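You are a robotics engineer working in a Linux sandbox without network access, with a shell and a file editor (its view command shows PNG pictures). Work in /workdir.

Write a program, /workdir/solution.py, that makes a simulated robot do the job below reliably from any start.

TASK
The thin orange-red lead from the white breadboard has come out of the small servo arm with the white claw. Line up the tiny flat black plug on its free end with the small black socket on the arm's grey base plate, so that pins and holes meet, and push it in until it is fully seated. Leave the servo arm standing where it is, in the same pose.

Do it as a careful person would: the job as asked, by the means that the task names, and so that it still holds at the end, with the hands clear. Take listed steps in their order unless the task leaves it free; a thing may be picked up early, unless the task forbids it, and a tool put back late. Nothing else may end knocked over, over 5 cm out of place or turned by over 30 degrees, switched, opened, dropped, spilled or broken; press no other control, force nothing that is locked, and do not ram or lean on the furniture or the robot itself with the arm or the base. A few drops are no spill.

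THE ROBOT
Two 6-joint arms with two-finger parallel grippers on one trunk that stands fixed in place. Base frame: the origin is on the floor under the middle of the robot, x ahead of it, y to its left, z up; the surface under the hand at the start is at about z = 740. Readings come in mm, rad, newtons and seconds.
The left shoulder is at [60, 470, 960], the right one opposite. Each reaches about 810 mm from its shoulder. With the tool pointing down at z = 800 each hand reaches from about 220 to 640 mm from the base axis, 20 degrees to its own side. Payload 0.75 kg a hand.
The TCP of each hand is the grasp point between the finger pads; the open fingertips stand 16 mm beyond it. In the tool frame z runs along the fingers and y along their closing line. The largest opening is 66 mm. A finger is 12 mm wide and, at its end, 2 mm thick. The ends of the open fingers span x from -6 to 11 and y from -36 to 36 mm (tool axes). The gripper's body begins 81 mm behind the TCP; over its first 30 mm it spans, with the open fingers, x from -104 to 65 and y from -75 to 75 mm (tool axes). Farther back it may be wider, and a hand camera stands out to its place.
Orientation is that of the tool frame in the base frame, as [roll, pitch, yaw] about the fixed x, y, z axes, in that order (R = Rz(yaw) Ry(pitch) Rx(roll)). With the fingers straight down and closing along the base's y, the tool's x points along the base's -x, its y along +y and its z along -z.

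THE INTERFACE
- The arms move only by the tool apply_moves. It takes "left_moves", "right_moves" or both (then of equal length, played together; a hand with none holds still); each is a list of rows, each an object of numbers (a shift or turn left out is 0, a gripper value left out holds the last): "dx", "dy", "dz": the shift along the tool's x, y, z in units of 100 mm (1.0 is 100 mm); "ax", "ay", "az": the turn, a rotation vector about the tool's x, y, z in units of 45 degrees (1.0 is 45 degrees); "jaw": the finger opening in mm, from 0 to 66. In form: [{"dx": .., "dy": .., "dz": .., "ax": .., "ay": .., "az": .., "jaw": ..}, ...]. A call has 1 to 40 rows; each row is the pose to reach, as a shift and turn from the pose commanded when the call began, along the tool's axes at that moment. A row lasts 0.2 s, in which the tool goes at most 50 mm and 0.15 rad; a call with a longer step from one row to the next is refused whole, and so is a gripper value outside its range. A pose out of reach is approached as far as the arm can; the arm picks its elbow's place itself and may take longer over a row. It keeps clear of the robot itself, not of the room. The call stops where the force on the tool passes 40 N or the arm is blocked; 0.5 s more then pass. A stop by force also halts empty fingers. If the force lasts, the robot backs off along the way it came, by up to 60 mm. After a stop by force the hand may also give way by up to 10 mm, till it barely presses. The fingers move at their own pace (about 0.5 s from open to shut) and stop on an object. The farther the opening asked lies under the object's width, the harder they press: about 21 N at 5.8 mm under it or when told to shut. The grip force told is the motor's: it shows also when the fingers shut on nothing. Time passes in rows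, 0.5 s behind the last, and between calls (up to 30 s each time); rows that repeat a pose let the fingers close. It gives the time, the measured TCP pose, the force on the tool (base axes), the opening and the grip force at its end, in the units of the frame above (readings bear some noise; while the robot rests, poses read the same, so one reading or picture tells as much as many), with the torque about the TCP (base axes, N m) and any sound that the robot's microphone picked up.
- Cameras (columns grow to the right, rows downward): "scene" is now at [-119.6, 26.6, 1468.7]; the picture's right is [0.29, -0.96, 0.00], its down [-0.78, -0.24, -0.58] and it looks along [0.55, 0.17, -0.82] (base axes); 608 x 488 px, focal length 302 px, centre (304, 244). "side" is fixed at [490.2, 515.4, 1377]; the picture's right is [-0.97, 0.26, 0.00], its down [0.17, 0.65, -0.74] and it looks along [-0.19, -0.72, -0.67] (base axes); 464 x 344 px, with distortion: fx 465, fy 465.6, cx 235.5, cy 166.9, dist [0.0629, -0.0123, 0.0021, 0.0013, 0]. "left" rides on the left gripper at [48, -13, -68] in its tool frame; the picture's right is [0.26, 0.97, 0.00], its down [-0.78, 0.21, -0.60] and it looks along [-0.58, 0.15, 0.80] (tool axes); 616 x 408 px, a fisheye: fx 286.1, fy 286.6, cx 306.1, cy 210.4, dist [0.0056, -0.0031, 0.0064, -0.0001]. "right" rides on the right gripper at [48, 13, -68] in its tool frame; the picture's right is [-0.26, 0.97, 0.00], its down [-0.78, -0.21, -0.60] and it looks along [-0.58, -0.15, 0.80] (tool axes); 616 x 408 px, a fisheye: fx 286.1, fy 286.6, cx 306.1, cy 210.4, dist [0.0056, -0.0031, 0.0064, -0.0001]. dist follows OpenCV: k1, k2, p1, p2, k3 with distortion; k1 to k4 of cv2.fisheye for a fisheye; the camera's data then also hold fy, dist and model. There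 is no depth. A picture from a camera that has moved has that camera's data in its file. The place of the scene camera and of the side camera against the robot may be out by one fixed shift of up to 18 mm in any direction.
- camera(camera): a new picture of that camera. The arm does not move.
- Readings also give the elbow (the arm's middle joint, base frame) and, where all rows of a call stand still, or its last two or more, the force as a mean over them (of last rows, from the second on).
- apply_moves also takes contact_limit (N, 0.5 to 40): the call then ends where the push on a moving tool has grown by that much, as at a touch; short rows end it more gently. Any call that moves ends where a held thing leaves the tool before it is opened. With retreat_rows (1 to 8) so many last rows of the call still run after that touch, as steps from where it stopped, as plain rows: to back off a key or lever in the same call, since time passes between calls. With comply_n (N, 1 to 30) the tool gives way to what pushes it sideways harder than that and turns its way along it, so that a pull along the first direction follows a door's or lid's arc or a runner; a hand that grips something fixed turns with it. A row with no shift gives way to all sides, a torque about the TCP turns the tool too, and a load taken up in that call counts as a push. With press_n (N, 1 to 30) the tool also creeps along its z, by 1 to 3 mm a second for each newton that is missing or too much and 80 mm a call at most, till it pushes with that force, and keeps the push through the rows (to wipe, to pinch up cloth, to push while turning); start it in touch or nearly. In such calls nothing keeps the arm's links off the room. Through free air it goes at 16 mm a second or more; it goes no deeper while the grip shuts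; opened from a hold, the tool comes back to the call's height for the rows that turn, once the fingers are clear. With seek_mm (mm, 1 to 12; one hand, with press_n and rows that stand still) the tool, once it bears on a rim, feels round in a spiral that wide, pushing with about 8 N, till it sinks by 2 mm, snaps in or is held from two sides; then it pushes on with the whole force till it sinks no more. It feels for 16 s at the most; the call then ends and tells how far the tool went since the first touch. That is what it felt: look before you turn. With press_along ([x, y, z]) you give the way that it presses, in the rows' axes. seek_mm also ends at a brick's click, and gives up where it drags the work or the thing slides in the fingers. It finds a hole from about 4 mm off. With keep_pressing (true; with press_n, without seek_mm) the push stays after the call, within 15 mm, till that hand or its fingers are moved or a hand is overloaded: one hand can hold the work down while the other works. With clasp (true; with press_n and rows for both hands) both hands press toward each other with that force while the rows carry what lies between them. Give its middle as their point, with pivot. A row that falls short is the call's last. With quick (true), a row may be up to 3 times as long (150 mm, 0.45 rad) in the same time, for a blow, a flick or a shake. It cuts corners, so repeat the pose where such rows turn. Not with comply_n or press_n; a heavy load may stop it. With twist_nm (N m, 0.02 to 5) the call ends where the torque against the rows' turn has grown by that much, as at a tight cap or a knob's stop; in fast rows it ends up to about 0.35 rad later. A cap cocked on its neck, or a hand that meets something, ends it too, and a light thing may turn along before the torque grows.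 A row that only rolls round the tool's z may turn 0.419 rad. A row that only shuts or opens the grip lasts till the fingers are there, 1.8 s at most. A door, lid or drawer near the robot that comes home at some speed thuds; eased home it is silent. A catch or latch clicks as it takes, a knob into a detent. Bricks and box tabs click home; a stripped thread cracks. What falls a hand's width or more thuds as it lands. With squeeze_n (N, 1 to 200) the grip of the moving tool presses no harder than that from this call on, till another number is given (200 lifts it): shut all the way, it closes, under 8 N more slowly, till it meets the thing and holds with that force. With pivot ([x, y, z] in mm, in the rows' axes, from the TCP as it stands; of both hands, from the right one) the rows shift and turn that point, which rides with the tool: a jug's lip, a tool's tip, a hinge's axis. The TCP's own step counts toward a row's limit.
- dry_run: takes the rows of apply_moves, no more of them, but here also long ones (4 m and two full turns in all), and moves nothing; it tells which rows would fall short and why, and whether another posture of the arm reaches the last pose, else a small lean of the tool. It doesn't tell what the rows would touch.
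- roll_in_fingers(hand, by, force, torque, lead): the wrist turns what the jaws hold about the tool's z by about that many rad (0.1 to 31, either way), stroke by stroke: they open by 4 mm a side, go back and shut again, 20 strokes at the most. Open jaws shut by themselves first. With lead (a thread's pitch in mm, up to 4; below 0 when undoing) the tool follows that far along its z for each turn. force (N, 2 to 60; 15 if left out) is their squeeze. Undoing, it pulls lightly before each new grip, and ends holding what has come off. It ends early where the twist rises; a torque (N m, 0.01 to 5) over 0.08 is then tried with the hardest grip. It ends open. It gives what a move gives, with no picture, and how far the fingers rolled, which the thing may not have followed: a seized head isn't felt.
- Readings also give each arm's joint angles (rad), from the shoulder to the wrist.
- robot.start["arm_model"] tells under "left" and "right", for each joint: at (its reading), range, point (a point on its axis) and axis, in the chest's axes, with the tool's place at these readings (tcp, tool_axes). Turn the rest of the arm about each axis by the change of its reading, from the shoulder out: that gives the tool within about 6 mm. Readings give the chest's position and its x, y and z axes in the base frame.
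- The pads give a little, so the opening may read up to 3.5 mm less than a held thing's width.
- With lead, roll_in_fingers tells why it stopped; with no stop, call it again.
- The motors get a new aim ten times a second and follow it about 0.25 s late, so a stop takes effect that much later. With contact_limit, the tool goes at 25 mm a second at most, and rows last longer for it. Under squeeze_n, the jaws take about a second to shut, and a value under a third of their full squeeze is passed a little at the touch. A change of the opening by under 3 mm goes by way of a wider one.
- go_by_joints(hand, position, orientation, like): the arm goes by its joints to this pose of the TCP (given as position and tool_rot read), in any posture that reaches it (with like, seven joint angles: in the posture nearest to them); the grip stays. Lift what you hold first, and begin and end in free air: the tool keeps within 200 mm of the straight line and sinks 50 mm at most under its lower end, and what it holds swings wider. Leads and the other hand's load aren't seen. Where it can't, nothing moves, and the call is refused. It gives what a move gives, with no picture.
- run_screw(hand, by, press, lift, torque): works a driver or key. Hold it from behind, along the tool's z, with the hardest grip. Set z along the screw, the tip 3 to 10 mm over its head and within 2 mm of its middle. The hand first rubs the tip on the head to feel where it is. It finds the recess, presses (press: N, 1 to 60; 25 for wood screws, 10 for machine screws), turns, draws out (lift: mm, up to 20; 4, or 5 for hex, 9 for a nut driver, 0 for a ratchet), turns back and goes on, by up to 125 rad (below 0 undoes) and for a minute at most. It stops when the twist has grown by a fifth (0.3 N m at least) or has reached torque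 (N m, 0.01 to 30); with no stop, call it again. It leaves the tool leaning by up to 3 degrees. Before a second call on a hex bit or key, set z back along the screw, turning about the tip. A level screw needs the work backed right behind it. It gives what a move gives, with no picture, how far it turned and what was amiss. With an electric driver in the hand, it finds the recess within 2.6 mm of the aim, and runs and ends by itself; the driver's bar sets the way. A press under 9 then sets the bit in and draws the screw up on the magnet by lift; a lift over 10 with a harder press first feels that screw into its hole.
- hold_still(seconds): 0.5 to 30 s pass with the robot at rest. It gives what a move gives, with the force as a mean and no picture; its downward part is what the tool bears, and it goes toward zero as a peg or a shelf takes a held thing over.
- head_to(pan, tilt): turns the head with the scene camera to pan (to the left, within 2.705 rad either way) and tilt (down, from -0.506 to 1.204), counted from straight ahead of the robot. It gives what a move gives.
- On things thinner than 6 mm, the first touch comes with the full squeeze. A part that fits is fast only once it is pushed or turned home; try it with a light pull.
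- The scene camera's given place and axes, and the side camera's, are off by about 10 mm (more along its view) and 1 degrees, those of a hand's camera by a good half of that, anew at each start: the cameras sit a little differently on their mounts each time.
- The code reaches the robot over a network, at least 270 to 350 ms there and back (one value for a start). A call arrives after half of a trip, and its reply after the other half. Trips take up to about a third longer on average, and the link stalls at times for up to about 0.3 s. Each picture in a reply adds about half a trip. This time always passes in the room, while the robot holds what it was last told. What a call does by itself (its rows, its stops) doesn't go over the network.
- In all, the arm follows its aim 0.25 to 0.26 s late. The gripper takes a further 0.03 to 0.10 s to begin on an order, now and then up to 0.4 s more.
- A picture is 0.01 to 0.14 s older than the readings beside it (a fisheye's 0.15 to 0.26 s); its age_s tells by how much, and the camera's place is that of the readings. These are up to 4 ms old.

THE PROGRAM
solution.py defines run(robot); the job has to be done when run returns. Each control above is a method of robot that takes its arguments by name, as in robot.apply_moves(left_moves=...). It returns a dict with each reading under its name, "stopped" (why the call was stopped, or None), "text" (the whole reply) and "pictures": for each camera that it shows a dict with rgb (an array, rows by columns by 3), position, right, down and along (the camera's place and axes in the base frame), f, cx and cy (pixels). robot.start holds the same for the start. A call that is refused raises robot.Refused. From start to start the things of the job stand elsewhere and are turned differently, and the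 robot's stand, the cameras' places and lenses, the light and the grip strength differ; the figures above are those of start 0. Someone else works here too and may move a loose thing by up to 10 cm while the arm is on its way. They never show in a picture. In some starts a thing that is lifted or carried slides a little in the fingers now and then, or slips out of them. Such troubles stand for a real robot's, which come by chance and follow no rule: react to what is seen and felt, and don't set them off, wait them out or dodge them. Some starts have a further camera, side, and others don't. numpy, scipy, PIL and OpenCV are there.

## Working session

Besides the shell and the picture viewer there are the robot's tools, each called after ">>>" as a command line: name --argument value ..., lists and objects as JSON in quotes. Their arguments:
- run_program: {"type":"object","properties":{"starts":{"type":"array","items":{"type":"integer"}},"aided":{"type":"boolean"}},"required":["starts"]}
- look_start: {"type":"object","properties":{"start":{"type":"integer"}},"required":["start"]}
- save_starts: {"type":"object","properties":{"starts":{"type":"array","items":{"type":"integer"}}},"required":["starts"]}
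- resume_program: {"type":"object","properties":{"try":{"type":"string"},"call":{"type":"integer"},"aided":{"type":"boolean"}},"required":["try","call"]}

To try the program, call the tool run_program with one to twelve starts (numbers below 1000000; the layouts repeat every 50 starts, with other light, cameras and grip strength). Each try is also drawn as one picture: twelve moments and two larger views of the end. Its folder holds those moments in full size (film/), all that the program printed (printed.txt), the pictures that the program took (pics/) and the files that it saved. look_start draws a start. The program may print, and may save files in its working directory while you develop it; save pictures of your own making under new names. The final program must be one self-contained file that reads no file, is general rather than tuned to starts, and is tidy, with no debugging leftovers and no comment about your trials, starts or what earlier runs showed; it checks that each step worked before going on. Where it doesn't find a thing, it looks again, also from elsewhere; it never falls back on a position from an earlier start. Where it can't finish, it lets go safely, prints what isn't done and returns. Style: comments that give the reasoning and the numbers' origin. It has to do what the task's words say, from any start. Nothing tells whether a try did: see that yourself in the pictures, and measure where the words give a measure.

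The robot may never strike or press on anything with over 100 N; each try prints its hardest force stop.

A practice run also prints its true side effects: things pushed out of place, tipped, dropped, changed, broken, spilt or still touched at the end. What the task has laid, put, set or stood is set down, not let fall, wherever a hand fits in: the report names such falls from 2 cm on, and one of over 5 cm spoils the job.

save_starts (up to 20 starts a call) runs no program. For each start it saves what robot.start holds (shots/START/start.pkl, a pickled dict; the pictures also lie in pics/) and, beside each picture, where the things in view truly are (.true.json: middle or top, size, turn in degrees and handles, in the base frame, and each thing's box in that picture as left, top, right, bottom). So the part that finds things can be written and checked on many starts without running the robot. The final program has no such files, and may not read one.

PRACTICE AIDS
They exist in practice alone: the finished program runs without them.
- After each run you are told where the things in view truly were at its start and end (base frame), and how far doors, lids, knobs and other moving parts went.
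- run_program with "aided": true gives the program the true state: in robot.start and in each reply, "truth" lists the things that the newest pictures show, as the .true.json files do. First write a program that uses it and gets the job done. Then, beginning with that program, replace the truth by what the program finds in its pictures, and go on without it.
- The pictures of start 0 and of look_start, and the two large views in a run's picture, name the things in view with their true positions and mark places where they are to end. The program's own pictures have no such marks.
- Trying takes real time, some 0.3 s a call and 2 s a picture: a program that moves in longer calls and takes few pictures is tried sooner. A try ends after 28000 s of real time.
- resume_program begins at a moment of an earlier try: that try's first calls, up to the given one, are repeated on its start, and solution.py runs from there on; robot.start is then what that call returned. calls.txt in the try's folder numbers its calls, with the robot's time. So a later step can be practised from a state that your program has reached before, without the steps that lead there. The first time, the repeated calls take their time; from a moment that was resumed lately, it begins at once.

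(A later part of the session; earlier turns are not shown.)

```bash
cd /workdir/dev; cat src/90_job.py
```

```text
# ---------------------------------------------------------------- the job

HOVER = 10.0  # above the seat; the lead's arch then still passes under the boom
ABOVE = pose([-6, 0, HOVER])  # a little away from the servo, as the hand arrives some millimetres off
SLACK = 12.0
ATTEMPTS, PATIENCE = 12, 1200.0  # seconds; an attempt takes about 100


class Job(Planner):
    def __init__(self, link):
        super().__init__(link)
        self.expected = None  # where the plug was left
        self.working = None   # the arm whose hand is down among the things
        self.put_down = None  # the tool pose at which that hand, if shut, can let go
        self.drags = 0

    def attempt(self):
        """One go at the job, from wherever the plug lies; tells whether it ended seated."""
        if self.rig_has_moved():
            self.survey()
        plug, lead = self.find_plug(self.expected)
        self.expected, grip = lead[0], Grip(np.inf)
        if plug is not None:
            self.at_rest, grip = self.at_rest or (plug, lead), self.plan_grip(plug, lead)
        drag = self.plan_drag(lead) if grip.cost > 2.5 else Drag(np.inf)
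        # Each drag that did not help counts against the next.
        if drag.cost + self.drags < grip.cost:
            self.drag(drag)
            return False
        if np.isinf(grip.cost):
            raise Failed("neither hand can get at the plug or its lead")
        self.tried.append(grip)
        self.plug_in(grip, self.pick(grip, plug))
        seated = grip.arm.tool
        self.let_go()
        if not self.link.snapped:
            raise Failed("the plug came out again when it was let go")
        if not self.display_lit():
            self.unplug(grip, seated)
            raise Failed("the display stays dark, so the pins have not met")
        return True

    def stand_off(self, arm, tool, opening):
        self.park(self.other(arm))
        self.travel(arm, tool @ STAND_OFF, opening)
        arm.creep(tool @ STAND_OFF)
        self.check_rig()
        self.working = arm

    def check_rig(self):
        if self.rig_has_moved():
            raise Failed("the servo arm has been moved")

    def close_on(self, arm, tool):
        for back in (12, 5, 2, 0, -0.5):  # friction stops the hand a little short
            arm.creep(tool @ pose([0, 0, -back]))
        self.put_down = tool
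        arm.grip(0, 5)

    def drag(self, drag):
        """Draws the lead along the bench; the plug trails and stands up again by itself."""
        arm = drag.arm
        self.stand_off(arm, drag.start, 16)
        arm.creep(drag.start @ pose([0, 0, -30]))
        self.close_on(arm, drag.start)
        self.drags += 1
        self.carry(arm, drag.end)
        self.put_down = drag.end
        # The lead is too thin to show in the opening, but the camera sees it leave the fingers.
        view = arm.look()
        seam = view.silhouette(arm.tool, boxes([5, -7, 0, 13, 7, 18]))
        DBG('lead', arm.opening, float(view.orange[seam].max()))
        if view.orange[seam].max() < 0.3:
            raise Failed("the lead has not come along")
        self.expected = self.expected + apply(drag.end, FINGERTIP) - apply(drag.start, FINGERTIP)

    def carry(self, arm, goal):
        """Takes what the hand holds to goal, just clear of the bench, and sets it down."""
        arm.follow(arm.sweep(arm.tool, shifted(arm.tool, [0, 0, 5])))
        arm.follow(self.low_route(arm, shifted(goal, [0, 0, 5])))
        for _ in range(2):
            arm.creep(goal)

    def pick(self, grip, plug):
        """Takes the plug, looking at it again on the way in; gives its pose in the hand."""
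        arm, approach, sights = grip.arm, inv(plug) @ grip.tool, []
        self.stand_off(arm, grip.tool, grip.opening)
        x = np.zeros(6)
        for back in (35, 20, 12):
            # Each picture is fitted alone: the play in the joints spoils so short a baseline.
            view = arm.look()
            sight = (view, lambda x: inv(view.frame) @ nudged(plug, x), plug_outline(view))
            x[:3] += view.frame[:3, :3] @ best_slide(view, sight[1](x), sight[2], 12)
            x, _, share = fit_outlines([sight], [3, 3, 2, 0.03, 0.03, 0.03], (5, 4, 3, 2, 2), x)
            (DBG if back == 12 else DBG2)('approach', x[:3], np.degrees(x[3:]), share)
            if share < 0.5:
                raise Failed("the plug is not where it was seen")
            arm.creep(nudged(plug, x) @ approach @ pose([0, 0, -back]))
        self.close_on(arm, nudged(plug, x) @ approach)
        self.expected = None
        arm.follow(arm.sweep(arm.tool, self.put_down @ pose([0, 0, -20])))
        return self.sight_held(grip, grip.held)

    def sight_held(self, grip, held):
        """The plug's pose in the hand, seen against the bright bench."""
        arm = grip.arm
        # The pads give by about a millimetre, and a plug that sits askew is wider.
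        if not -2.2 < arm.opening - grip.width < 2:
            raise Failed(f"the fingers are {arm.opening} mm apart, not on the plug as planned")
        view = arm.look()
        sight = (view, lambda x: inv(arm.mount) @ nudged(held, x), plug_outline(view))
        # Between the pads it can slide and pivot. Held edgewise it may also sit askew, and a
        # pivot is believed only if it shows plainly: face on, it hardly changes the outline.
        spread = [1.5, 0.3, 1.5, 0.04, 0.025, 0.04] if grip.width == EDGEWISE else [1.5, 0.2, 1.5, 0.02, 0.08, 0.02]
        starts = [[x, 0, z, 0, angle, 0] for x, z, angle in itertools.product((0, -3, 3), (0, -3, 3), (0, -0.3, 0.3))]
        fits = [fit_outlines([sight], spread, (6, 4, 3, 2, 2), start) for start in starts]
        x, _, share = max(fits, key=lambda fit: fit[2] - 0.02 * length(fit[0] / spread))
        DBG('held', arm.opening, x[:3], np.degrees(x[3:]), share)
        if share < 0.4:
            raise Failed("the plug does not show between the fingers")
        return arm.mount @ sight[1](x)

    def plug_in(self, grip, held):
        arm = grip.arm
        self.check_rig()
        # The plug may slide on the way, so look again where it last has a bright ground.
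        path = np.array([arm.tool, *self.low_route(arm, self.rig @ ABOVE @ self.seat_for(grip, held) @ inv(held))])
        eyes, plugs = (apply(inv(self.rig) @ path, part[:3, 3]) for part in (arm.mount, held))
        bright = np.isinf(hits(eyes, unit(plugs - eyes), RIG, 12.0))
        way = path[:np.flatnonzero(bright).max(initial=0) + 1]
        for _ in range(3):
            arm.follow(way)
            held, opening = self.sight_held(grip, held), arm.opening
            seat = self.seat_for(grip, held)
            above = self.rig @ ABOVE @ seat @ inv(held)
            self.gain_slack(arm, above)
            arm.follow(self.low_route(arm, above))
            arm.creep(above)
            if self.insert(grip, self.sight_socket(arm, held) @ seat, held, opening):
                return
            arm.creep(above)
            way = self.low_route(arm, way[-1])
        raise Failed("the plug does not go into the socket")

    def seat_for(self, grip, held):
        (cost,), (seat,) = self.seating(grip.arm, held[None], grip.width, -0.5)
        if np.isinf(cost):
            raise Failed("held like this, the plug cannot be brought to the socket")
        DBG2('seat', cost, tw(inv(SEAT) @ seat))
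        return seat

    def gain_slack(self, arm, above):
        """Where the lead barely reaches, draws it a little past the socket: taut, it pulls the plug out."""
        away = apply(above, FINGERTIP) - self.controller[:3, 3]
        if length(away) < TAUT - 40:
            return
        shifts = about(Z, np.arange(-1.2, 1.21, 0.2)) @ (SLACK * unit(away * [1, 1, 0]))
        gain = shifts @ unit(away) - self.effort(arm, shifted(above, shifts), arm.opening, 5.0)
        if gain.max() > 0:
            arm.follow(self.low_route(arm, shifted(above, shifts[np.argmax(gain)])))
            DBG('slack', float(gain.max()))

    def low_route(self, arm, goal):
        """A way for a hand that holds the plug or the lead: low, without stretching the lead
        and without winding it round the servo arm."""
        ends, anchor = apply(inv(self.rig) @ [arm.tool, goal], FINGERTIP), (inv(self.rig) @ self.controller)[:3, 3]

        def round_rig(points):
            return wrapped(bearing(points) - bearing(anchor))

        def allowed(tips):
            tips = apply(inv(self.rig), tips)
            # Where the lead runs past the boom it has to stay under it.
            under = np.isfinite(hits(tips * [1, 1, 0] + [0, 0, 100], unit((anchor - tips) * [1, 1, 0]), TOWER, 30.0))
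            return ((tips[:, 2] > ends[:, 2].min() - 2) & (tips[:, 2] < np.maximum(ends[:, 2].max() + 2, np.where(under, 40, 65)))
                    & (length(tips - anchor) < max(length(ends - anchor).max() + MARGIN, TAUT - 25))
                    & ((np.cos(round_rig(tips) - round_rig(ends).mean()) > -0.95) | (abs(round_rig(ends[1])) > 2))
                    & (box_distance(tips, FOOT) > min(12, box_distance(ends, FOOT).min() - 1)))
        return self.route(arm, goal, allowed)

    def sight_socket(self, arm, held):
        """The servo arm's pose as this hand sees it from here, which cancels the arm's errors."""
        view = arm.look()
        view.free[grown(view.silhouette(arm.tool @ held, [PLUG]), 6)] = 0
        pivot = SEAT[:3, 3]
        in_camera = inv(view.frame) @ self.rig @ pose(pivot)
        sight = (view, lambda x: in_camera @ from_twist(x) @ pose(-pivot), rig_outline(view))
        fits = [fit_outlines([sight], np.repeat([1.0, 0.005], 3), (7, 5, 3, 2, 2), np.r_[offset, 0, 0, 0])
                for offset in np.vstack([np.zeros(3), 3 * sphere(8)])]
        x, _, share = max(fits, key=lambda fit: fit[2] - 0.01 * length(fit[0][:3]))
        DBG('socket', x[:3], np.degrees(x[3:]), share)
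        if share < 0.3:
            self.rig_pixels = None
            raise Failed("the socket is not where it was seen")
        return view.frame @ sight[1](x)

    def insert(self, grip, seat, held, opening):
        """Lowers the plug into the socket and pushes it home; tells whether it snapped in.

        It goes in within about 2 mm and 4 degrees, so a miss is followed by rocking it and
        by setting it down a little aside. A changed opening means that it has turned in the fingers.
        """
        arm = grip.arm
        across = (seat @ inv(held))[:3, 1]
        along = unit(np.cross(across, [0, 0, 1]))
        steps = [([0, 0, z], 0, 0) for z in (HOVER, 6, 4)]
        for aside in (0 * along, 2.5 * along, -2.5 * along):
            steps += [(aside + [0, 0, z], 0, 0) for z in (3, 2, 1, 0, -0.7)]
            steps += [(aside + [0, 0, -1], angle, 2) for angle in np.radians([0, 0, -5, -10, -15, -7, 0, 5, 10, 15, 7, 0])]
        for n, (shift, angle, push) in enumerate(steps):
            if abs(arm.opening - opening) > 1.5:
                break
            tool = shifted(seat @ inv(tilted(held, angle)), shift)
            if np.isfinite(self.effort(arm, tool[None], grip.width, -1.5)[0]):
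                arm.creep(tool, push=(0, 0, -push))
                DBG2('ins', n, tw(inv(seat) @ arm.tool @ held), arm.reading('ft_force'), arm.opening)
            if self.link.snapped:
                DBG('snapped at step', n)
                for push in (4, 0.5):
                    arm.creep(arm.tool, push=(0, 0, -push))
                break
        return self.link.snapped

    def unplug(self, grip, seated):
        self.stand_off(grip.arm, seated, grip.width + 4)
        self.close_on(grip.arm, seated)
        self.put_down, self.expected = grip.tool, None
        grip.arm.creep(shifted(seated, [0, 0, HOVER]))

    def let_go(self):
        """Sets down what the hand holds, unless it is plugged in, and draws the fingers off it."""
        arm, put_down = self.working, self.put_down
        self.working = self.put_down = None
        if arm is None:
            return
        if put_down is not None and arm.holding and not self.link.snapped and apart(arm.tool, put_down) > 5:
            with reported():
                self.carry(arm, put_down)
        if self.expected is None:
            self.expected = np.r_[apply(arm.tool, FINGERTIP)[:2], TABLE + 10]
        # Short steps at first give the lead time to slide off the fingers.
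        way = arm.tool @ pose(np.outer([0.04, 0.08, 0.13, 0.19, 0.26, 0.34, 0.45, 0.6, 0.8, 1], STAND_OFF[:3, 3]))
        if put_down is not None:
            # A hand under strain would jump as it opens, and a finger would drag the plug up.
            arm.play([arm.command_for(arm.joints)])
            # At the socket the servo leaves the fingers little room to open.
            arm.grip(arm.opening + (10 if self.clearance(arm.tool, arm.opening + 10) > 8 else 5), 5)
        for tool in way[:7]:
            arm.creep(tool)
        arm.follow(way[7:])

    def display_lit(self):
        """Whether the display on the base plate shows its cyan text, some 200 square mm of it."""
        middle, views = apply(self.rig, RIG[1].mean(axis=0)), []
        arm = self.take_turn(middle)
        for _ in range(3):
            view = self.view_of(arm, middle, (200, 250, 300), views, small=True)
            views.append(view)
            red, green, blue = view.rgb[grown(view.silhouette(self.rig, RIG[1:2]), 8)].T
            cyan = (np.minimum(green, blue) > red + 40) & (green > 100)
            area = cyan.sum() * (length(middle - view.frame[:3, 3]) / view.focal[0]) ** 2
            DBG('cyan', float(area))
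            if area > 25:
                return True
        return False


def run(robot):
    job, lit = Job(Link(robot)), False
    for _ in range(ATTEMPTS):
        with reported():
            lit = job.attempt()
        with reported():
            job.let_go()
        if job.link.snapped or job.link.state["t"] > PATIENCE:
            break
    for arm in job.arms:
        with reported():
            job.park(arm)
    if not job.link.snapped:
        print("Not done: the plug is not in its socket.")
    elif not lit:
        print("Not sure: the plug is in its socket, but the display was not seen to light.")
```

```bash
cd /workdir/dev; cat src/50_arm.py src/60_bench.py
```

```text
# ---------------------------------------------------------------- the robot's arms

# The hand behind the fingers, as the other hand's camera shows it: the block on its back,
# the rail, the camera and the wrist.
HAND = boxes([-104, -27, -135, -20, 27, -85], [-20, -75, -111, 20, 75, -73],
             [20, -24, -90, 62, 24, -59], [-35, -38, -230, 45, 38, -111])
WHOLE_HAND = np.vstack([HAND, boxes([-32, -38, -81, 32, 38, -30], [-18, -22, -30, 18, 22, 16])])
HAND_SKIN = np.vstack([box_skin(box, spacing) for box, spacing in zip(HAND, (18, (4, 13, 13), 15, 20))])
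FINGER_SKIN = np.vstack([np.linspace(a, b, 10) for a in FINGER_BLADE[:4] for b in FINGER_BLADE[4:]] + [FINGER_ROOT])
SKIN = np.vstack([FINGER_SKIN, FINGER_SKIN * [1, -1, 1], HAND_SKIN])
SKIN_PER_OPENING = np.outer(np.repeat([0.5, -0.5, 0], [len(FINGER_SKIN)] * 2 + [len(HAND_SKIN)]), [0, 1, 0])

STIFFNESS = np.array([135.0, 135, 135, 25, 55, 10])  # N m / rad


def apart(a, b):
    """How far the hand's extremities move, on average, from one tool pose to the other."""
    marks = [FINGERTIP, [-80, 0, -100], [0, 75, -100], [0, -75, -100]]
    return length(apply(a, marks) - apply(b, marks)).mean(axis=-1)


class Link:
    """The robot, with its newest readings and whether the plug was last heard to go in."""

    def __init__(self, robot):
        self.robot, self.state, self.snapped = robot, robot.start, False

    def call(self, name, **arguments):
        try:
            self.state = getattr(self.robot, name)(**arguments)
        except self.robot.Refused as reason:
            raise Failed(f"{name} was refused: {reason}") from reason
        for sound in re.findall(r"\b(snap|pop)\b", self.state["text"]):
            self.snapped = sound == "snap"
        return self.state

    def picture(self, camera):
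        return View(self.robot.camera(camera=camera)["pictures"][camera])


class Arm:
    """One arm. Joint vectors are the motors' readings; tool poses are where the hand truly is.

    The two differ by error: an offset for each joint and a small shift of the tool.
    """

    def __init__(self, link, hand):
        self.link, self.hand = link, hand
        self.side = 1 if hand == "right" else -1
        model = link.robot.start["arm_model"][hand]
        points = np.array(model["point"])
        self.shoulder = points[1] + link.robot.start["chest position"]
        self.lengths = length(np.diff([points[1], points[3], points[5], model["tcp"]], axis=0))
        self.crank = np.arccos((points[3, 2] - points[1, 2]) / self.lengths[0]) - model["at"][1]
        self.limits = np.delete(model["range"], 2, axis=0)  # the third joint listed is fixed
        self.rest = pose([380, self.shoulder[1], TABLE + 260], pointing_down(0))
        self.mount = nominal_mount(hand)
        self.error = np.zeros(9)
        self.bias = np.zeros(6)
        self.command = self.command_for(self.joints)

    def forward(self, q):
        q = np.moveaxis(q, -1, 0)
        yawed = about(Z, self.side * q[0])
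        upper, fore = yawed @ about(Y, q[1] + self.crank), yawed @ about(Y, q[1] + q[2])
        tool = fore @ about(Z, self.side * q[3]) @ about(Y, q[4]) @ about(Z, self.side * q[5])
        return pose(self.shoulder + sum(a * link[..., 2] for a, link in zip(self.lengths, (upper, fore, tool))), tool)

    def inverse(self, tool):
        upper, fore, hand = self.lengths
        x, y, z = np.moveaxis(apply(tool, [0, 0, -hand]) - self.shoulder, -1, 0)
        bend = np.arccos(np.clip((x * x + y * y + z * z - upper ** 2 - fore ** 2) / (2 * upper * fore), -1, 1))
        yaw = np.arctan2(y, x)
        pitch = np.arctan2(np.hypot(x, y), z) - np.arctan2(fore * np.sin(bend), upper + fore * np.cos(bend))
        rest = about(Y, -pitch - bend) @ about(Z, -yaw) @ tool[..., :3, :3]
        return np.stack([self.side * yaw, pitch - self.crank, bend + self.crank,
                         self.side * np.arctan2(rest[..., 1, 2], rest[..., 0, 2]),
                         np.arccos(np.clip(rest[..., 2, 2], -1, 1)),
                         self.side * np.arctan2(rest[..., 2, 1], -rest[..., 2, 0])], axis=-1)

    def true_pose(self, q, error=None):
        error = self.error if error is None else error
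        return self.forward(q + error[:6]) @ pose(error[6:])

    def joints_for(self, tool):
        return self.inverse(tool @ pose(-self.error[6:])) - self.error[:6]

    def strain(self, q):
        """0 for an easy posture, more toward a straight elbow or wrist, inf if out of reach."""
        bend, pitch = q[..., 2] - self.crank, q[..., 4]
        within = ((q > self.limits[:, 0] + 0.06) & (q < self.limits[:, 1] - 0.06)).all(axis=-1)
        cost = (np.maximum(0.95 - bend, 0) / 0.3) ** 2 + (np.maximum(0.6 - pitch, 0) / 0.3) ** 2
        return np.where(within & (bend > 0.5) & (pitch > 0.3) & (np.abs(q[..., 3]) < 2.0), cost, np.inf)

    def sweep(self, a, b):
        """Tool poses from a to b: the fingertips go straight while each joint turns about evenly."""
        start, end = self.joints_for(np.array([a, b]))
        count = int(max(apart(a, b) / 10, np.abs(end - start).max() / 0.1)) + 2
        tools = self.true_pose(np.linspace(start, end, count))
        return shifted(tools, np.linspace(apply(a, FINGERTIP), apply(b, FINGERTIP), count) - apply(tools, FINGERTIP))

    def can_follow(self, tools):
        q = self.joints_for(tools)
        return np.abs(np.diff(q, axis=0)).max() < 0.25 and ((q[1:] > self.limits[:, 0]) & (q[1:] < self.limits[:, 1])).all()

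    def command_for(self, q, way=0.0):
        """The command that brings the joints to q when they move by way.

        Readings against commands show a sag and, round it, a band in which a joint sticks
        (rad). At the shoulder both grow with the reach.
        """
        reach = length(apply(self.forward(q), [0, 0, -self.lengths[2]])[:2] - self.shoulder[:2]) / 550
        sag = np.array([0, 0.029 * reach, 0.006, 0, 0, 0])
        band = np.array([0.002, 0.003 + 0.019 * reach, 0.006, 0.003, 0.004, 0.003])
        return np.clip(q - sag + self.bias + band * np.clip(way / 0.002, -1, 1), *self.limits.T)

    def reading(self, name):
        return self.link.state[f"{self.hand}_{name}"]

    @property
    def joints(self):
        axes = Rotation.from_euler("xyz", self.reading("tool_rot")).as_matrix()
        return self.inverse(pose(self.reading("position"), axes))

    @property
    def tool(self):
        return self.true_pose(self.joints)

    @property
    def opening(self):
        return self.reading("gripper_width")

    @property
    def holding(self):
        """Whether shut fingers have something between them; the squeezed lead may not show."""
        return self.opening > 0.4

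    def jump(self, q):
        """An absolute move through free air; it also makes sure what the robot was last told."""
        target = self.forward(self.command_for(q))
        self.link.call("go_by_joints", hand=self.hand, position=target[:3, 3].tolist(),
                       orientation=Rotation.from_matrix(target[:3, :3]).as_euler("xyz").tolist(),
                       like=np.insert(q, 2, 0).tolist())
        self.command = self.command_for(q)

    def play(self, commands, jaw=None):
        """Runs straight in the joints from command to command, in rows well within the limits."""
        fine = [self.command]
        for q in commands:
            way = self.forward(np.linspace(fine[-1], q, 11))
            steps = 10 * to_twist(inv(way[:-1]) @ way[1:])
            count = int(max(length(steps[:, :3]).max() / 35, length(steps[:, 3:]).max() / 0.11)) + 1
            fine += list(np.linspace(fine[-1], q, count + 1)[1:])
        for first in range(1, len(fine), 40):
            part = np.array(fine[first:first + 40])
            steps = to_twist(inv(self.forward(self.command)) @ self.forward(part)) / np.repeat([100, np.pi / 4], 3)
            grip = {} if jaw is None else {"jaw": float(jaw)}
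            rows = [dict(zip(("dx", "dy", "dz", "ax", "ay", "az"), step), **grip) for step in steps.tolist()]
            reply = self.link.call("apply_moves", **{f"{self.hand}_moves": rows})
            if reply["stopped"] or "short by" in reply["text"]:
                # Rows count from the commanded pose, and the robot has just changed that.
                self.command = self.joints
                self.jump(self.joints)
                raise Failed(f"the {self.hand} hand did not get there: {reply['stopped'] or 'out of reach'}")
            self.command = part[-1]

    def follow(self, tools, jaw=None):
        """Moves through tool poses, aiming past each by the sag and the friction."""
        path = self.joints_for(tools)
        commands = [self.command_for(q, q - before) for before, q in zip([self.joints, *path], path)]
        self.play([*commands, commands[-1]], jaw)

    def creep(self, tool, jaw=None, push=(0, 0, 0)):
        """One short, exact step, with the fingertips pushing by push (N).

        What a free step misses by is learnt as bias for the next ones.
        """
        goal = self.joints_for(tool)
        tips = apply(self.forward(goal + 1e-5 * np.eye(7, 6)), FINGERTIP)
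        aim = goal + (tips[:6] - tips[6]) / 1e-2 @ push / STIFFNESS
        self.play([self.command_for(aim, aim - self.joints)], jaw)
        if not np.any(push):
            self.bias = np.clip(self.bias + 0.3 * (goal - self.joints), -0.015, 0.015)

    def grip(self, jaw, rows=3):
        self.play([self.command] * rows, jaw)

    def look(self):
        view = self.link.picture(self.hand)
        view.joints = self.joints
        view.frame = self.tool @ self.mount
        view.free[grown(finger_mask(view, self.mount, self.opening), 1)] = 0
        return view


# ---------------------------------------------------------------- the bench

# The breadboard lies on a black disc, and its knob board reaches 170 mm from the disc's
# middle; the hands keep out of that circle on every side.
DISC = boxes([-64, -25, 4, 64, 25, 50], [-25, -64, 4, 25, 64, 50], [-49, -49, 4, 49, 49, 50])
CONTROLLER = boxes([-80, -80, 0, 80, 80, 95], [-170, -75, 0, 170, 75, 45],
                   [-75, -170, 0, 75, 170, 45], [-130, -130, 0, 130, 130, 45])
DECK = boxes([-300, -700, 0, 190, 700, 840])
MARGIN = 15.0  # a moving hand trails its path by up to a centimetre


class Bench:
    """Where things stand, and how the hands get about between them."""

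    def __init__(self, link):
        self.link = link
        self.arms = [Arm(link, hand) for hand in HANDS]
        self.rig = self.controller = None
        self.random = np.random.default_rng(0)

    def other(self, arm):
        return self.arms[arm is self.arms[0]]

    def off_plate(self, points):
        """How far points lie from the servo arm's base plate, up to 60 mm."""
        return box_distance(apply(inv(self.rig), points), FOOT)

    def clearance(self, tools, opening, beside=None):
        """The least gap between a hand and everything else, the other hand at beside included.

        Fingertips may come down to the bench and the socket, so those count 20 mm farther.
        """
        skin = SKIN + np.multiply.outer(opening, SKIN_PER_OPENING)
        spare = 20.0 * (SKIN[:, 2] > -20)
        in_rig = apply(inv(self.rig) @ tools, skin)
        gaps = [box_distance(in_rig, TOWER), in_rig[..., 2] + spare, box_distance(in_rig, FOOT) + spare,
                box_distance(apply(inv(self.controller) @ tools, skin), CONTROLLER),
                box_distance(apply(tools, skin), DECK)]
        if beside is not None:
            gaps.append(box_distance(apply(inv(beside) @ tools, skin), WHOLE_HAND, 75.0) - 15)
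        return np.min(gaps, axis=(0, -1))

    def route(self, arm, goal, allowed):
        """Tool poses, 10 mm apart, that lead the hand to goal clear of everything.

        allowed tells for places of the fingertips whether the way may pass there. Where the
        straight way is barred, a tree of detours grows from each end till the two meet.
        """
        start, opening, beside = arm.tool, arm.opening, self.other(arm).tool
        ends = np.array([start, goal])
        gaps = self.clearance(ends, opening, beside)

        def clear(tools):
            # Close to either end the hand needs no more room than it has there.
            needed = np.minimum(MARGIN, (gaps - 2 + 0.2 * apart(tools[:, None], ends)).min(axis=1))
            return self.clearance(tools, opening, beside) >= needed

        def linked(a, b):
            tools = arm.sweep(a, b)
            return (arm.can_follow(tools) and allowed(apply(tools[1:-1], FINGERTIP)).all()
                    and clear(tools[::5]).all() and clear(tools).all())

        def straightened(way):
            last = next(k for k in range(len(way) - 1, 0, -1) if k == 1 or linked(way[0], way[k]))
            return [*arm.sweep(way[0], way[last])[1:], *(straightened(way[last:]) if way[last + 1:] else [])]

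        def reach_out(tree, via):
            nodes = np.array([way[-1] for way in tree])
            nearest = np.argsort(apart(nodes, via) + 60 * length(arm.joints_for(nodes) - arm.joints_for(via)))
            way = next((tree[k] + [via] for k in dict.fromkeys([0, *nearest[:2]]) if linked(nodes[k], via)), None)
            tree += [way] if way else []
            return way

        if linked(start, goal):
            return arm.sweep(start, goal)[1:]
        trees = [[start]], [[goal]]
        for turn in range(8):
            seeds = [way[-1] for way in min(trees, key=len)] if turn % 2 else arm.sweep(start, goal)
            scatter = self.random.normal(size=(3000, 6)) * self.random.uniform(0.1, 1, (3000, 1))
            vias = self.random.choice(seeds, 3000) @ pose(FINGERTIP) @ from_twist(scatter * [0, 0, 0, 0.4, 0.5, 0.7])
            vias = shifted(vias @ pose(-FINGERTIP), scatter[:, :3] * [110, 110, 60])
            vias = vias[np.isfinite(arm.strain(arm.joints_for(vias))) & allowed(apply(vias, FINGERTIP))][:600]
            vias = vias[clear(vias)][:250]
            for via in vias[np.argsort(apart(vias[:, None], ends).sum(axis=1))]:
                out, back = (reach_out(tree, via) for tree in trees)
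                if out and back:
                    return np.array(straightened(out + back[-2::-1]))
        raise Failed(f"the {arm.hand} hand has no clear way")

    def travel(self, arm, goal, jaw=66.0):
        """Takes the empty hand to goal, above the lead; the fingers open only once it is there."""
        lowest = min(TABLE + LEAD_HEIGHT, apply(arm.tool, FINGERTIP)[2], apply(goal, FINGERTIP)[2]) - 3
        path = self.route(arm, goal, lambda tips: tips[:, 2] > lowest)
        wider = jaw > arm.opening + 1
        arm.follow(path[::-3][::-1], None if wider else jaw)
        if wider:
            arm.grip(jaw)

    def park(self, arm):
        if length((arm.tool - arm.rest)[:3, 3]) > 50:
            self.travel(arm, arm.rest)

    def view_of(self, arm, target, distances, earlier=(), margin=25.0, small=False):
        """Goes to look at the target, from a direction unlike those of the earlier views."""
        heading, lean, distance = combinations(np.radians(np.arange(0, 360, 15)), (0, 0.2, 0.4, 0.6, 0.75), distances)
        axes = pointing_down(heading, lean)
        gaze = axes @ unit(np.array([-0.25, -0.1 * arm.side, 1.0]))  # free of the fingers
        tools = pose(target - distance[:, None] * gaze, axes) @ pose(-arm.mount[:3, 3])
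        joints, beside = arm.joints_for(tools), self.other(arm).tool
        cost = 0.15 * arm.strain(joints) + (distance - distances[0]) / 200 + 0.08 * length(joints - arm.joints) - 0.1 * lean
        cost -= np.min([np.full(len(gaze), 0.8)] + [length(gaze - unit(target - view.frame[:3, 3])) for view in earlier], axis=0)
        cost[apply(tools, FINGERTIP)[:, 2] < TABLE + LEAD_HEIGHT + 5] = np.inf
        for frame, solids in [(beside, WHOLE_HAND)] + [(self.rig, TOWER)] * small:
            # A dark thing is lost both behind another one and in front of it.
            origin, rays = apply(inv(frame), target), gaze @ frame[:3, :3]
            cost[np.isfinite(hits(origin, -rays, solids, 6.0))] = np.inf
            cost[np.isfinite(hits(origin, rays, solids, 10.0))] += 1.0
        if small:
            cost += np.isfinite(hits(origin, rays, RIG[:2], 10.0)) - 0.5 * np.minimum(lean, 0.6)
        for best in np.argsort(cost)[:np.isfinite(cost).sum()]:
            if self.clearance(tools[best], 66, beside) > margin:
                self.travel(arm, tools[best])
                return arm.look()
        raise Failed(f"the {arm.hand} hand cannot get a view of {np.round(target)}")
```

```bash
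cd /workdir/dev; cat src/70_survey.py; cat lib.py dbg.py y7.py; ls -d ../*/ | tail -30
```

```text
# ---------------------------------------------------------------- finding things

# How far an arm may be off: the described 2 to 6 degrees lie mostly in the wrist.
ERROR_SPREAD = np.array([0.015, 0.015, 0.015, 0.04, 0.04, 0.04, 0.5, 0.5, 1.5])
RIG_MIDDLE = np.array([15.0, 0.0, 45.0])


def on_bench(place):
    return pose([place[0], place[1], TABLE], about(Z, place[2]))


def within_reach(points):
    return (points[..., 0] > 240) & (points[..., 0] < 760) & (np.abs(points[..., 1]) < 450)


class Survey(Bench):
    """The bench together with the means to find what is on it.

    The servo arm doubles as a calibration target: each view of it gives the hand's true
    pose against it, and all such sightings together give its place and the arms' errors.
    """

    def __init__(self, link):
        super().__init__(link)
        self.sightings, self.places, self.misfit = [], np.zeros((0, 3)), 0.0
        self.recent = []
        self.rig_pixels = None  # where the scene camera shows the servo arm's dark parts

    def survey(self):
        self.rig_pixels = None
        for arm in self.arms:
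            # What stands on the bench is not known yet, so a low hand first rises above it all.
            if (low := TABLE + 170 - arm.tool[2, 3]) > 0 and self.rig is not None:
                arm.follow(arm.sweep(arm.tool, shifted(arm.tool, [0, 0, low])))
            arm.jump(arm.inverse(arm.rest))
        trouble = "the scene camera does not show the servo arm"
        for pan, tilt in ((0.0, 0.9), (-0.25, 1.05)):
            self.link.call("head_to", pan=pan, tilt=tilt)
            scene = self.link.picture("scene")
            for rig in self.rig_candidates(scene):
                self.rig, self.controller = rig, self.controller_in(scene, rig)
                try:
                    for arm in self.by_distance(rig[:3, 3]):
                        self.calibrate(arm)
                except Failed as failure:
                    trouble = str(failure)
                    self.park(arm)
                    continue
                # The scene camera misplaces the breadboard by about as much as the servo arm.
                self.controller = shifted(self.controller, np.clip((self.rig - rig)[:3, 3], -20, 20) / 2)
                self.rig_pixels = scene.silhouette(rig, RIG) & (scene.grey < 0.4 * scene.bench.mean())
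                return
        raise Failed(trouble)

    def rig_has_moved(self):
        """The robot's arms are dark too, so only a move can turn the servo arm's pixels bright."""
        if self.rig_pixels is None:
            return True
        scene = self.link.picture("scene")
        DBG2('moved', np.mean(scene.grey[self.rig_pixels] > 0.6 * scene.bench.mean()), self.rig_pixels.sum())
        return np.mean(scene.grey[self.rig_pixels] > 0.6 * scene.bench.mean()) > 0.15

    def by_distance(self, point):
        return sorted(self.arms, key=lambda arm: length(arm.shoulder - point))

    def rig_candidates(self, scene):
        turns, found = np.radians(np.arange(0, 360, 8)), []
        for seed in itertools.product((350, 550), (-300, -100, 100, 300), [0]):
            _, rig = match_shape(scene, RIG, on_bench(seed), 110, turns)
            score, rig = match_shape(scene, RIG, rig, 20, turns)
            in_camera = inv(scene.frame) @ rig
            sight = (scene, lambda x: in_camera @ pose([*x[:2], 0], about(Z, x[2])), rig_outline(scene))
            found.append((score + fit_outlines([sight], [10, 10, 0.1], (3, 2, 2))[2], rig))
        best = []
        for _, rig in sorted(found, key=lambda entry: -entry[0]):
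            if within_reach(rig[:3, 3]) and all(length((rig - old)[:3, 3]) > 30 for old in best):
                best.append(rig)
        return best[:2]

    def controller_in(self, scene, rig):
        scene = copy.copy(scene)
        taken = scene.silhouette(rig, RIG)
        for arm in self.arms:
            taken |= scene.silhouette(arm.tool, WHOLE_HAND)
        scene.grey = np.where(grown(taken, 8), scene.bench.mean(), scene.grey)
        found = [match_shape(scene, DISC, on_bench(seed), 110, [0.0])
                 for seed in itertools.product((450, 650), range(-300, 301, 200), [0])]
        return max(found, key=lambda entry: entry[0] + within_reach(entry[1][:3, 3]))[1]

    def calibrate(self, arm):
        """Finds where the arm's camera sits on the hand, and where the hand truly is."""
        views, fitted, mounted = [], 0, False
        while fitted < 4:
            if len(views) == fitted + 3:
                raise Failed(f"the {arm.hand} hand's pictures do not match the servo arm")
            view = self.view_of(arm, apply(self.rig, RIG_MIDDLE), (250, 280, 310), views, margin=45.0)
            views.append(view)
            if not mounted:
                # Two openings tell the camera's distance from the fingers.
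                shots = [(view, arm.opening)]
                arm.grip(30)
                mount, share = fit_mount(arm.hand, shots + [(arm.look(), arm.opening)])
                if share < 0.75:
                    continue
                arm.mount, mounted = mount, True
            fitted += self.sight_rig(arm, view)
        self.recent += [(arm, view) for view in views]
        self.park(arm)

    def sight_rig(self, arm, view):
        """Takes in a view of the whole servo arm; tells whether the model fitted it."""
        view.frame = arm.true_pose(view.joints) @ arm.mount
        for reach, turns in ((60, range(-10, 11, 5)), (130, range(0, 360, 8))):
            _, guess = match_shape(view, RIG, self.rig, reach, np.radians(turns))
            _, guess = match_shape(view, RIG, guess, 25, np.radians(range(-12, 13, 4)))
            in_camera = inv(view.frame) @ guess @ pose(RIG_MIDDLE)
            sight = (view, lambda x: in_camera @ from_twist(x) @ pose(-RIG_MIDDLE), rig_outline(view))
            fits = [fit_outlines([sight], np.repeat([10, 0.06], 3), (12, 10, 7, 5, 3, 2, 2), np.r_[offset, 0, 0, 0])
                    for offset in np.vstack([np.zeros(3), 8 * sphere(6)])]
            x, covariance, share = max(fits, key=lambda fit: fit[2])
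            if share > 0.75:
                # Beyond the fit's own doubt, the arm's model is good to 0.5 mm and 0.2 degrees.
                weight = np.linalg.cholesky(inv(4 * covariance + np.diag(np.repeat([0.5, 0.0035], 3) ** 2))).T
                self.add_sighting(arm, view.joints, arm.mount @ in_camera @ from_twist(x), weight)
                return True
        return False

    def add_sighting(self, arm, joints, in_tool, weight):
        def residuals(x):
            errors, places = x[:18].reshape(2, 9), x[18:].reshape(-1, 3)
            misses = [w @ to_twist(inv(on_bench(places[k]) @ pose(RIG_MIDDLE)) @ a.true_pose(q, errors[self.arms.index(a)]) @ seen)
                      for a, q, seen, w, k in self.sightings]
            return np.concatenate([*misses, *(errors / ERROR_SPREAD)])

        def solve(places):
            self.sightings[-1][-1] = len(places) - 1
            start = np.concatenate([*(a.error for a in self.arms), *places])
            return least_squares(residuals, start, x_scale="jac")

        self.sightings.append([arm, joints, in_tool, weight, 0])
        fit = solve(self.places) if len(self.places) else None
        if fit is None or fit.cost > self.misfit + 40:
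            # No error of the arms explains this sighting: the servo arm stands somewhere new.
            rig = arm.true_pose(joints) @ in_tool @ pose(-RIG_MIDDLE)
            fit = solve([*self.places, [*rig[:2, 3], np.arctan2(rig[1, 0], rig[0, 0])]])
        self.arms[0].error, self.arms[1].error = fit.x[:18].reshape(2, 9)
        self.places, self.misfit = fit.x[18:].reshape(-1, 3), fit.cost
        self.rig = on_bench(self.places[-1])

    def could_be_plug(self, points):
        return (within_reach(points) & (box_distance(apply(inv(self.rig), points), np.vstack([RIG, TOWER])) > 3)
                & (length(apply(inv(self.controller), points)[..., :2]) > 140))

    def likely_places(self):
        """Where on the bench the recent views suggest the plug, the likeliest first."""
        points, weights = np.zeros((0, 3)), np.zeros(0)
        for arm, view in self.recent:
            view.frame = arm.true_pose(view.joints) @ arm.mount
            pixels, sure = plug_spots(view)
            found = view.on_level(pixels, TABLE + 6)
            keep = self.could_be_plug(found) & ~sample(grown(view.silhouette(self.rig, np.vstack([RIG, TOWER])), 3), pixels, order=0)
            points, weights = np.vstack([points, found[keep]]), np.r_[weights, sure[keep]]
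        places = []
        while len(points):
            close = length(points[:, None] - points) < 20
            best = np.argmax(close @ weights + 0.1 * weights)
            if close[best] @ weights > 0.5:
                places.append(points[best])
            points, weights = points[~close[best]], weights[~close[best]]
        return places

    def find_plug(self, expected):
        """The plug's pose and its lead; the lead alone where it runs into hiding at the servo arm."""
        ruled_out = []
        for place in itertools.chain([] if expected is None else [expected], self.search(), [self.rig[:3, 3]]):
            if sum(length(place - old) < 25 for old in ruled_out) < 2:
                with reported():
                    return self.inspect(place)
                if self.off_plate(place) < 40:
                    with reported():
                        return None, self.find_lead(place)
                ruled_out.append(place)
        raise Failed("the plug is nowhere to be seen")

    def find_lead(self, end):
        """The lead, from where it is lost to sight near end."""
        target = self.rig[:3, 3] + 110 * unit((self.controller - self.rig)[:3, 3])
        arm, views = self.take_turn(target), []
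        for _ in range(3):
            views.append(self.view_of(arm, (target + end) / 2, (230, 270, 310), views))
        for view in views:
            view.free[grown(view.silhouette(self.rig, TOWER), 3)] = 0
            view.orange = cv2.dilate(view.orange, np.ones((3, 3)))  # from so far the lead is 2 px wide
        points = np.vstack([view.on_level(np.argwhere(view.orange.T > 0.6), TABLE + z) for view in views for z in range(0, 30, 2)])
        points = points[(length(points - end) < 180) & (self.off_plate(points) > 15)]
        support = sum(sample(cv2.GaussianBlur(view.orange, (0, 0), 1.5), view.project(points)) for view in views)
        leads = [lead_through(views, point) for point in points[np.argsort(-support)[:300:30]]]
        leads = [lead[::way] for lead in leads for way in (1, -1) if len(lead) > 16]
        lead = min(leads, key=lambda lead: length(lead[0] - end) - 0.5 * len(lead), default=None)
        if lead is None or self.off_plate(lead[0]) > 50:
            raise Failed(f"no lead runs toward {np.round(end)}")
        return lead

    def search(self):
        """Looks over the bench, part by part, and yields the places that may hold the plug."""
        here, there = self.rig[:3, 3], self.controller[:3, 3]
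        across = np.cross(unit(there - here), [0, 0, 100])
        for share, side in ((0.35, -0.7), (0.3, 0.5), (0, -1), (0, 1), (0.6, -1.5), (-0.3, 0), (0.6, 1.2)):
            target = here + share * (there - here) + side * across
            target[0] = np.clip(target[0], 320, 600)
            arm, views = self.take_turn(target), []
            for _ in range(2):
                views.append(self.view_of(arm, target, (280, 320, 360), views))
            self.recent += [(arm, view) for view in views]
            places, self.recent = self.likely_places(), []
            yield from places[:2]

    def take_turn(self, point):
        arm, other = self.by_distance(point)
        self.park(other)
        return arm

    def inspect(self, near):
        """The plug's pose and its lead, from three close views that agree."""
        arm, views = self.take_turn(near), []
        for _ in range(6):
            views.append(self.view_of(arm, near + [0, 0, 8], (150, 180, 215), views[-3:], small=True))
            self.recent.append((arm, views[-1]))
            places = [p for p in plug_places(views[-3:]) if self.could_be_plug(p) and length(p - near) < 130]
            places.sort(key=lambda place: length(place - near) > 25)
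            if len(views) < 3:
                continue
            if not places and len(views) > 3:
                break
            for place in places[:2]:
                trial = [copy.copy(view) for view in views[-3:]]
                plug, share = fit_plug(trial, place)
                lead, _ = trace_lead(trial, plug)
                if share > 0.6 and is_lead_end(trial, plug, lead):
                    aimed, near = length(place - near) < 40, place
                    if aimed and share > 1.0 - 0.04 * len(views):
                        return plug, lead
                    break
        raise Failed(f"close views show no plug near {np.round(near)}")
import glob as _g
from util import *
for _f in sorted(_g.glob('/workdir/dev/src/*.py')): exec(compile(open(_f).read(),_f,'exec'))
def toolpose(st,h): return pose(st[h+'_position'],Rotation.from_euler('xyz',st[h+'_tool_rot']).as_matrix())
def show(v,pts=None,k=1,crop=None,g=0.6,cols=None,mask=None):
    im=gam(np.ascontiguousarray(v.rgb[:,:,::-1]),g)
    if mask is not None:
        im=im.copy(); cv2.drawContours(im,cv2.findContours(mask.astype(np.uint8),cv2.RETR_LIST,cv2.CHAIN_APPROX_NONE)[0],-1,(255,100,0),1)
    x0,y0,x1,y1=[int(a) for a in crop] if crop is not None else (0,0,im.shape[1],im.shape[0])
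    im=cv2.warpAffine(im,np.array([[k,0,(.5-x0)*k-.5],[0,k,(.5-y0)*k-.5]]),(int((x1-x0)*k),int((y1-y0)*k)),flags=cv2.INTER_CUBIC)
    if pts is not None:
        for i,p in enumerate(pts):
            if np.all(np.abs(p)<3000): cv2.circle(im,(int(round((p[0]-x0+.5)*k-.5)),int(round((p[1]-y0+.5)*k-.5))),1 if k>1.5 else 0,(0,255,0) if cols is None else cols[i],-1)
    return im
def tw(T):
    t=to_twist(T); return np.r_[t[:3],np.degrees(t[3:])]
class R_: pass
def fakearm(hand,s=3):
    r=R_(); r.start=shot(s); return Arm(Link(r),hand)
def turn(x=0.,y=0.,z=0.): return Rotation.from_rotvec([x,y,z]).as_matrix()
def rigof(T):
    r=T['servo claw rig']; return pose(r['centre'][:2]+[740],about(Z,np.radians(r['yaw'])))
def getview(e,arm=None):
    v=View(e['pic'])
    if 'mount' in e:
        a=ARMS[e['cam']]; a.link.state=e['state']; a.mount,a.error=e['mount'],e['error']; v.joints=a.joints; v.frame=a.tool@a.mount; v.tool=a.tool
        v.free[grown(finger_mask(v,a.mount,a.opening),1)]=0
    return v
ARMS={h:fakearm(h) for h in HANDS}
def DBG(*a): print(*[np.round(x,2) if isinstance(x,float) else np.round(x,1) if isinstance(x,np.ndarray) else x for x in a])
def DBG2(*a): pass
def jobof(name):
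    st=pickle.load(open(f'/workdir/runs/{name}/s.pkl','rb')); r=R_(); r.start={**shot(3),**st['start']}; B=Job(Link(r)); B.__dict__.update(st['bench'])
    for A,d in zip(B.arms,st['arms']): A.__dict__.update(d)
    return B
def seen_plug(name,n):
    L,_=run_(name); E=[e for e in L if e['tag']=='view_of' and e['n']<=n][-3:]; V=[getview(e) for e in E]
    t=np.array(E[-1]['truth']['servo lead rig plug']['centre']); pl=min(plug_places(V),key=lambda p:length(p-t))
    plug,share=fit_plug(V,pl); lead,_=trace_lead(V,plug)
    return plug,lead,V
def desc(g): return 'none' if g.arm is None else f"{g.cost:.1f} {g.arm.hand} w{g.width:.0f} lean {np.degrees(np.arcsin(-g.tool[2,0])):.0f} open {g.opening:.0f}"
def pp(T): return f"{T[:3,3].round(1)} yaw {np.degrees(np.arctan2(-T[0,1],T[1,1])):.0f} tilt {np.degrees(np.arccos(np.clip(abs(T[2,2]),0,1))):.0f}"


# ---- development only
import pickle, time, sys, traceback
np.set_printoptions(precision=2,suppress=True,linewidth=200)
def tw(T):
    t=to_twist(T); return np.r_[t[:3],np.degrees(t[3:])]
_Link=Link
class Link(_Link):
    def __init__(self,robot):
        _Link.__init__(self,robot); self.log=[]; self.moves=[]; self.truth={}; self.n=0; self.note(robot.start); globals()['LINK']=self
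    def note(self,o):
        for t in o.get('truth',[]): self.truth[t['name']]=t
    def call(self,name,**k):
        o=_Link.call(self,name,**k); self.note(o); self.n+=1
        extra=[l for l in o['text'].split('\n') if not l.startswith(('left_','right_','chest','head','t:','stops so far','left joints allow','right joints allow'))]
        if extra: print('  [%d]'%self.n,extra)
        return o
    def picture(self,camera):
        o=self.robot.camera(camera=camera); self.note(o); self.n+=1
        f=sys._getframe(1); tag=f.f_code.co_name if f.f_code.co_name!='look' else f.f_back.f_code.co_name
        self.log.append(dict(cam=camera,tag=tag,n=self.n,pic=o['pictures'][camera],state={k:v for k,v in self.state.items() if k not in('pictures','arm_model','truth')},truth=dict(self.truth)))
        a=f.f_locals.get('self')
        if isinstance(a,Arm): self.log[-1].update(mount=a.mount.copy(),error=a.error.copy())
        return View(o["pictures"][camera])
_play=Arm.play
def _logged(self,commands,*a,**k):
    c0,q0=self.command,self.joints
    _play(self,commands,*a,**k); self.link.moves.append(dict(hand=self.hand,n=self.link.n,t=self.link.state['t'],c0=c0,q0=q0,c=np.array(commands),q=self.joints,F=self.reading('ft_force'),w=self.opening,truth=dict(self.link.truth),tag=sys._getframe(1).f_code.co_name))
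Arm.play=_logged
def dump():
    pickle.dump(LINK.log,open('log.pkl','wb')); pickle.dump(LINK.moves,open('moves.pkl','wb'))
def rigtruth():
    r=LINK.truth['servo claw rig']; return pose(r['centre'][:2]+[740],about(Z,np.radians(r['yaw'])))
def pt():
    if 'servo lead rig plug' not in LINK.truth: return ''
    p=LINK.truth['servo lead rig plug']; return f"TRUE {p['centre']} inrig {apply(inv(rigtruth()),p['centre']).round(1)} yaw {p['yaw']} tilt {p['tilt']}"
def store(B,name,**k):
    L=B.link; L.call('hold_still',seconds=0.5)
    d={a:b for a,b in B.__dict__.items() if a not in('link','arms','recent','sightings','tried')}
    pickle.dump(dict(bench=d,arms=[{a:b for a,b in A.__dict__.items() if a!='link'} for A in B.arms],sight=[[B.arms.index(s[0])]+s[1:] for s in B.sightings],truth=L.truth,k=k,start={a:L.robot.start[a] for a in('arm_model','chest position')}),open(name,'wb')); print('stored',name,L.n)
def restore(robot,path,cls):
    st=pickle.load(open('/workdir/runs/'+path,'rb')); robot.start.update(st['start']); L=Link(robot); L.truth={**st['truth'],**L.truth}; B=cls(L); B.__dict__.update(st['bench'])
    for A,d in zip(B.arms,st['arms']): A.__dict__.update(d)
    B.sightings=[[B.arms[s[0]]]+s[1:] for s in st['sight']]
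    return B,st['k']
def pp(T): return f"{T[:3,3].round(1)} yaw {np.degrees(np.arctan2(-T[0,1],T[1,1])):.0f} tilt {np.degrees(np.arccos(np.clip(abs(T[2,2]),0,1))):.0f}"
def DBG(*a):
    DBG2(*a)
    if a[0] not in('approach','held','socket','cyan') or a[0]!='cyan' and a[-1]<0.55: print(*[np.round(x,2) if isinstance(x,float) else np.round(x,1) if isinstance(x,np.ndarray) else x for x in a])
def DBG2(*a): print(LINK.n,*a,file=open('detail.txt','a'))
def wrap(cls,name,f):
    old=getattr(cls,name)
    def new(self,*a,**k):
        r=old(self,*a,**k); f(self,r,*a); return r
    setattr(cls,name,new)
def desc(g): return 'none' if g.arm is None else f"{g.cost:.1f} {g.arm.hand} w{g.width:.0f} lean {np.degrees(np.arcsin(-g.tool[2,0])):.0f} open {g.opening:.0f}"
wrap(Job,'plan_grip',lambda s,r,plug,lead,*a:print('[%d]'%LINK.n,pp(plug),len(lead),'grip',desc(r)))
wrap(Job,'drag',lambda s,r,d:DBG('dragged',float(d.cost),d.arm.hand,(apply(d.end,FINGERTIP)-apply(d.start,FINGERTIP))[:2],tw(d.end@inv(d.start))[5].round()))
wrap(Job,'sight_held',lambda s,r,g,h:DBG2('held',pp(g.arm.tool@r),pt()))
wrap(Job,'sight_socket',lambda s,r,a,h:DBG2('hover',pp(inv(r)@a.tool@h),pt()))
_survey=Job.survey
def _s(self):
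    _survey(self); globals()['JOB']=self; store(self,'s.pkl')
Job.survey=_s
_F=Failed.__init__
def _f(self,*a): _F(self,'[%d] '%LINK.n+a[0]+' @'+'<'.join(x.name for x in traceback.extract_stack()[-2:-6:-1]))
Failed.__init__=_f
wrap(Job,'inspect',lambda s,r,*a:DBG2('arch',apply(inv(r[0]),r[1][2:7])[:,0].mean(),pp(r[0]),pt()))
_run=run
def run(robot):
    try: _run(robot)
    finally: dump()
    print('END',LINK.n,LINK.state['t'],pt())
def resume(robot,name,call):
    B,_=restore(robot,name+'/s.pkl',Job); B.link.call('hold_still',seconds=0.5); B.link.n=call
    for m in pickle.load(open(f'/workdir/runs/{name}/moves.pkl','rb')):
        if m['n']<=call: B.arms[HANDS.index(m['hand'])].command=m['c'][-1]
    return B
PATIENCE=500
def run(robot):
    B=resume(robot,'038_start67',80); l,r=B.arms; a=r; T=a.tool
    try:
        print([B.clearance(T,a.opening+k) for k in (0,4,10,16)])
        a.play([a.command_for(a.joints)]); print(tw(inv(T)@a.tool)); a.grip(a.opening+4,5); print(tw(inv(T)@a.tool))
        a.look()
        for z in (2,4,7,10,14,18,24,32,45):
            a.creep(T@pose([0,0,-z])); a.look(); print(z,tw(inv(T)@a.tool)[:3],a.opening,pt())
    except Failed as f: print(f)
    finally: dump()
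../__pycache__/
../dev/
../pics/
../runs/
../shots/
../start0/
```

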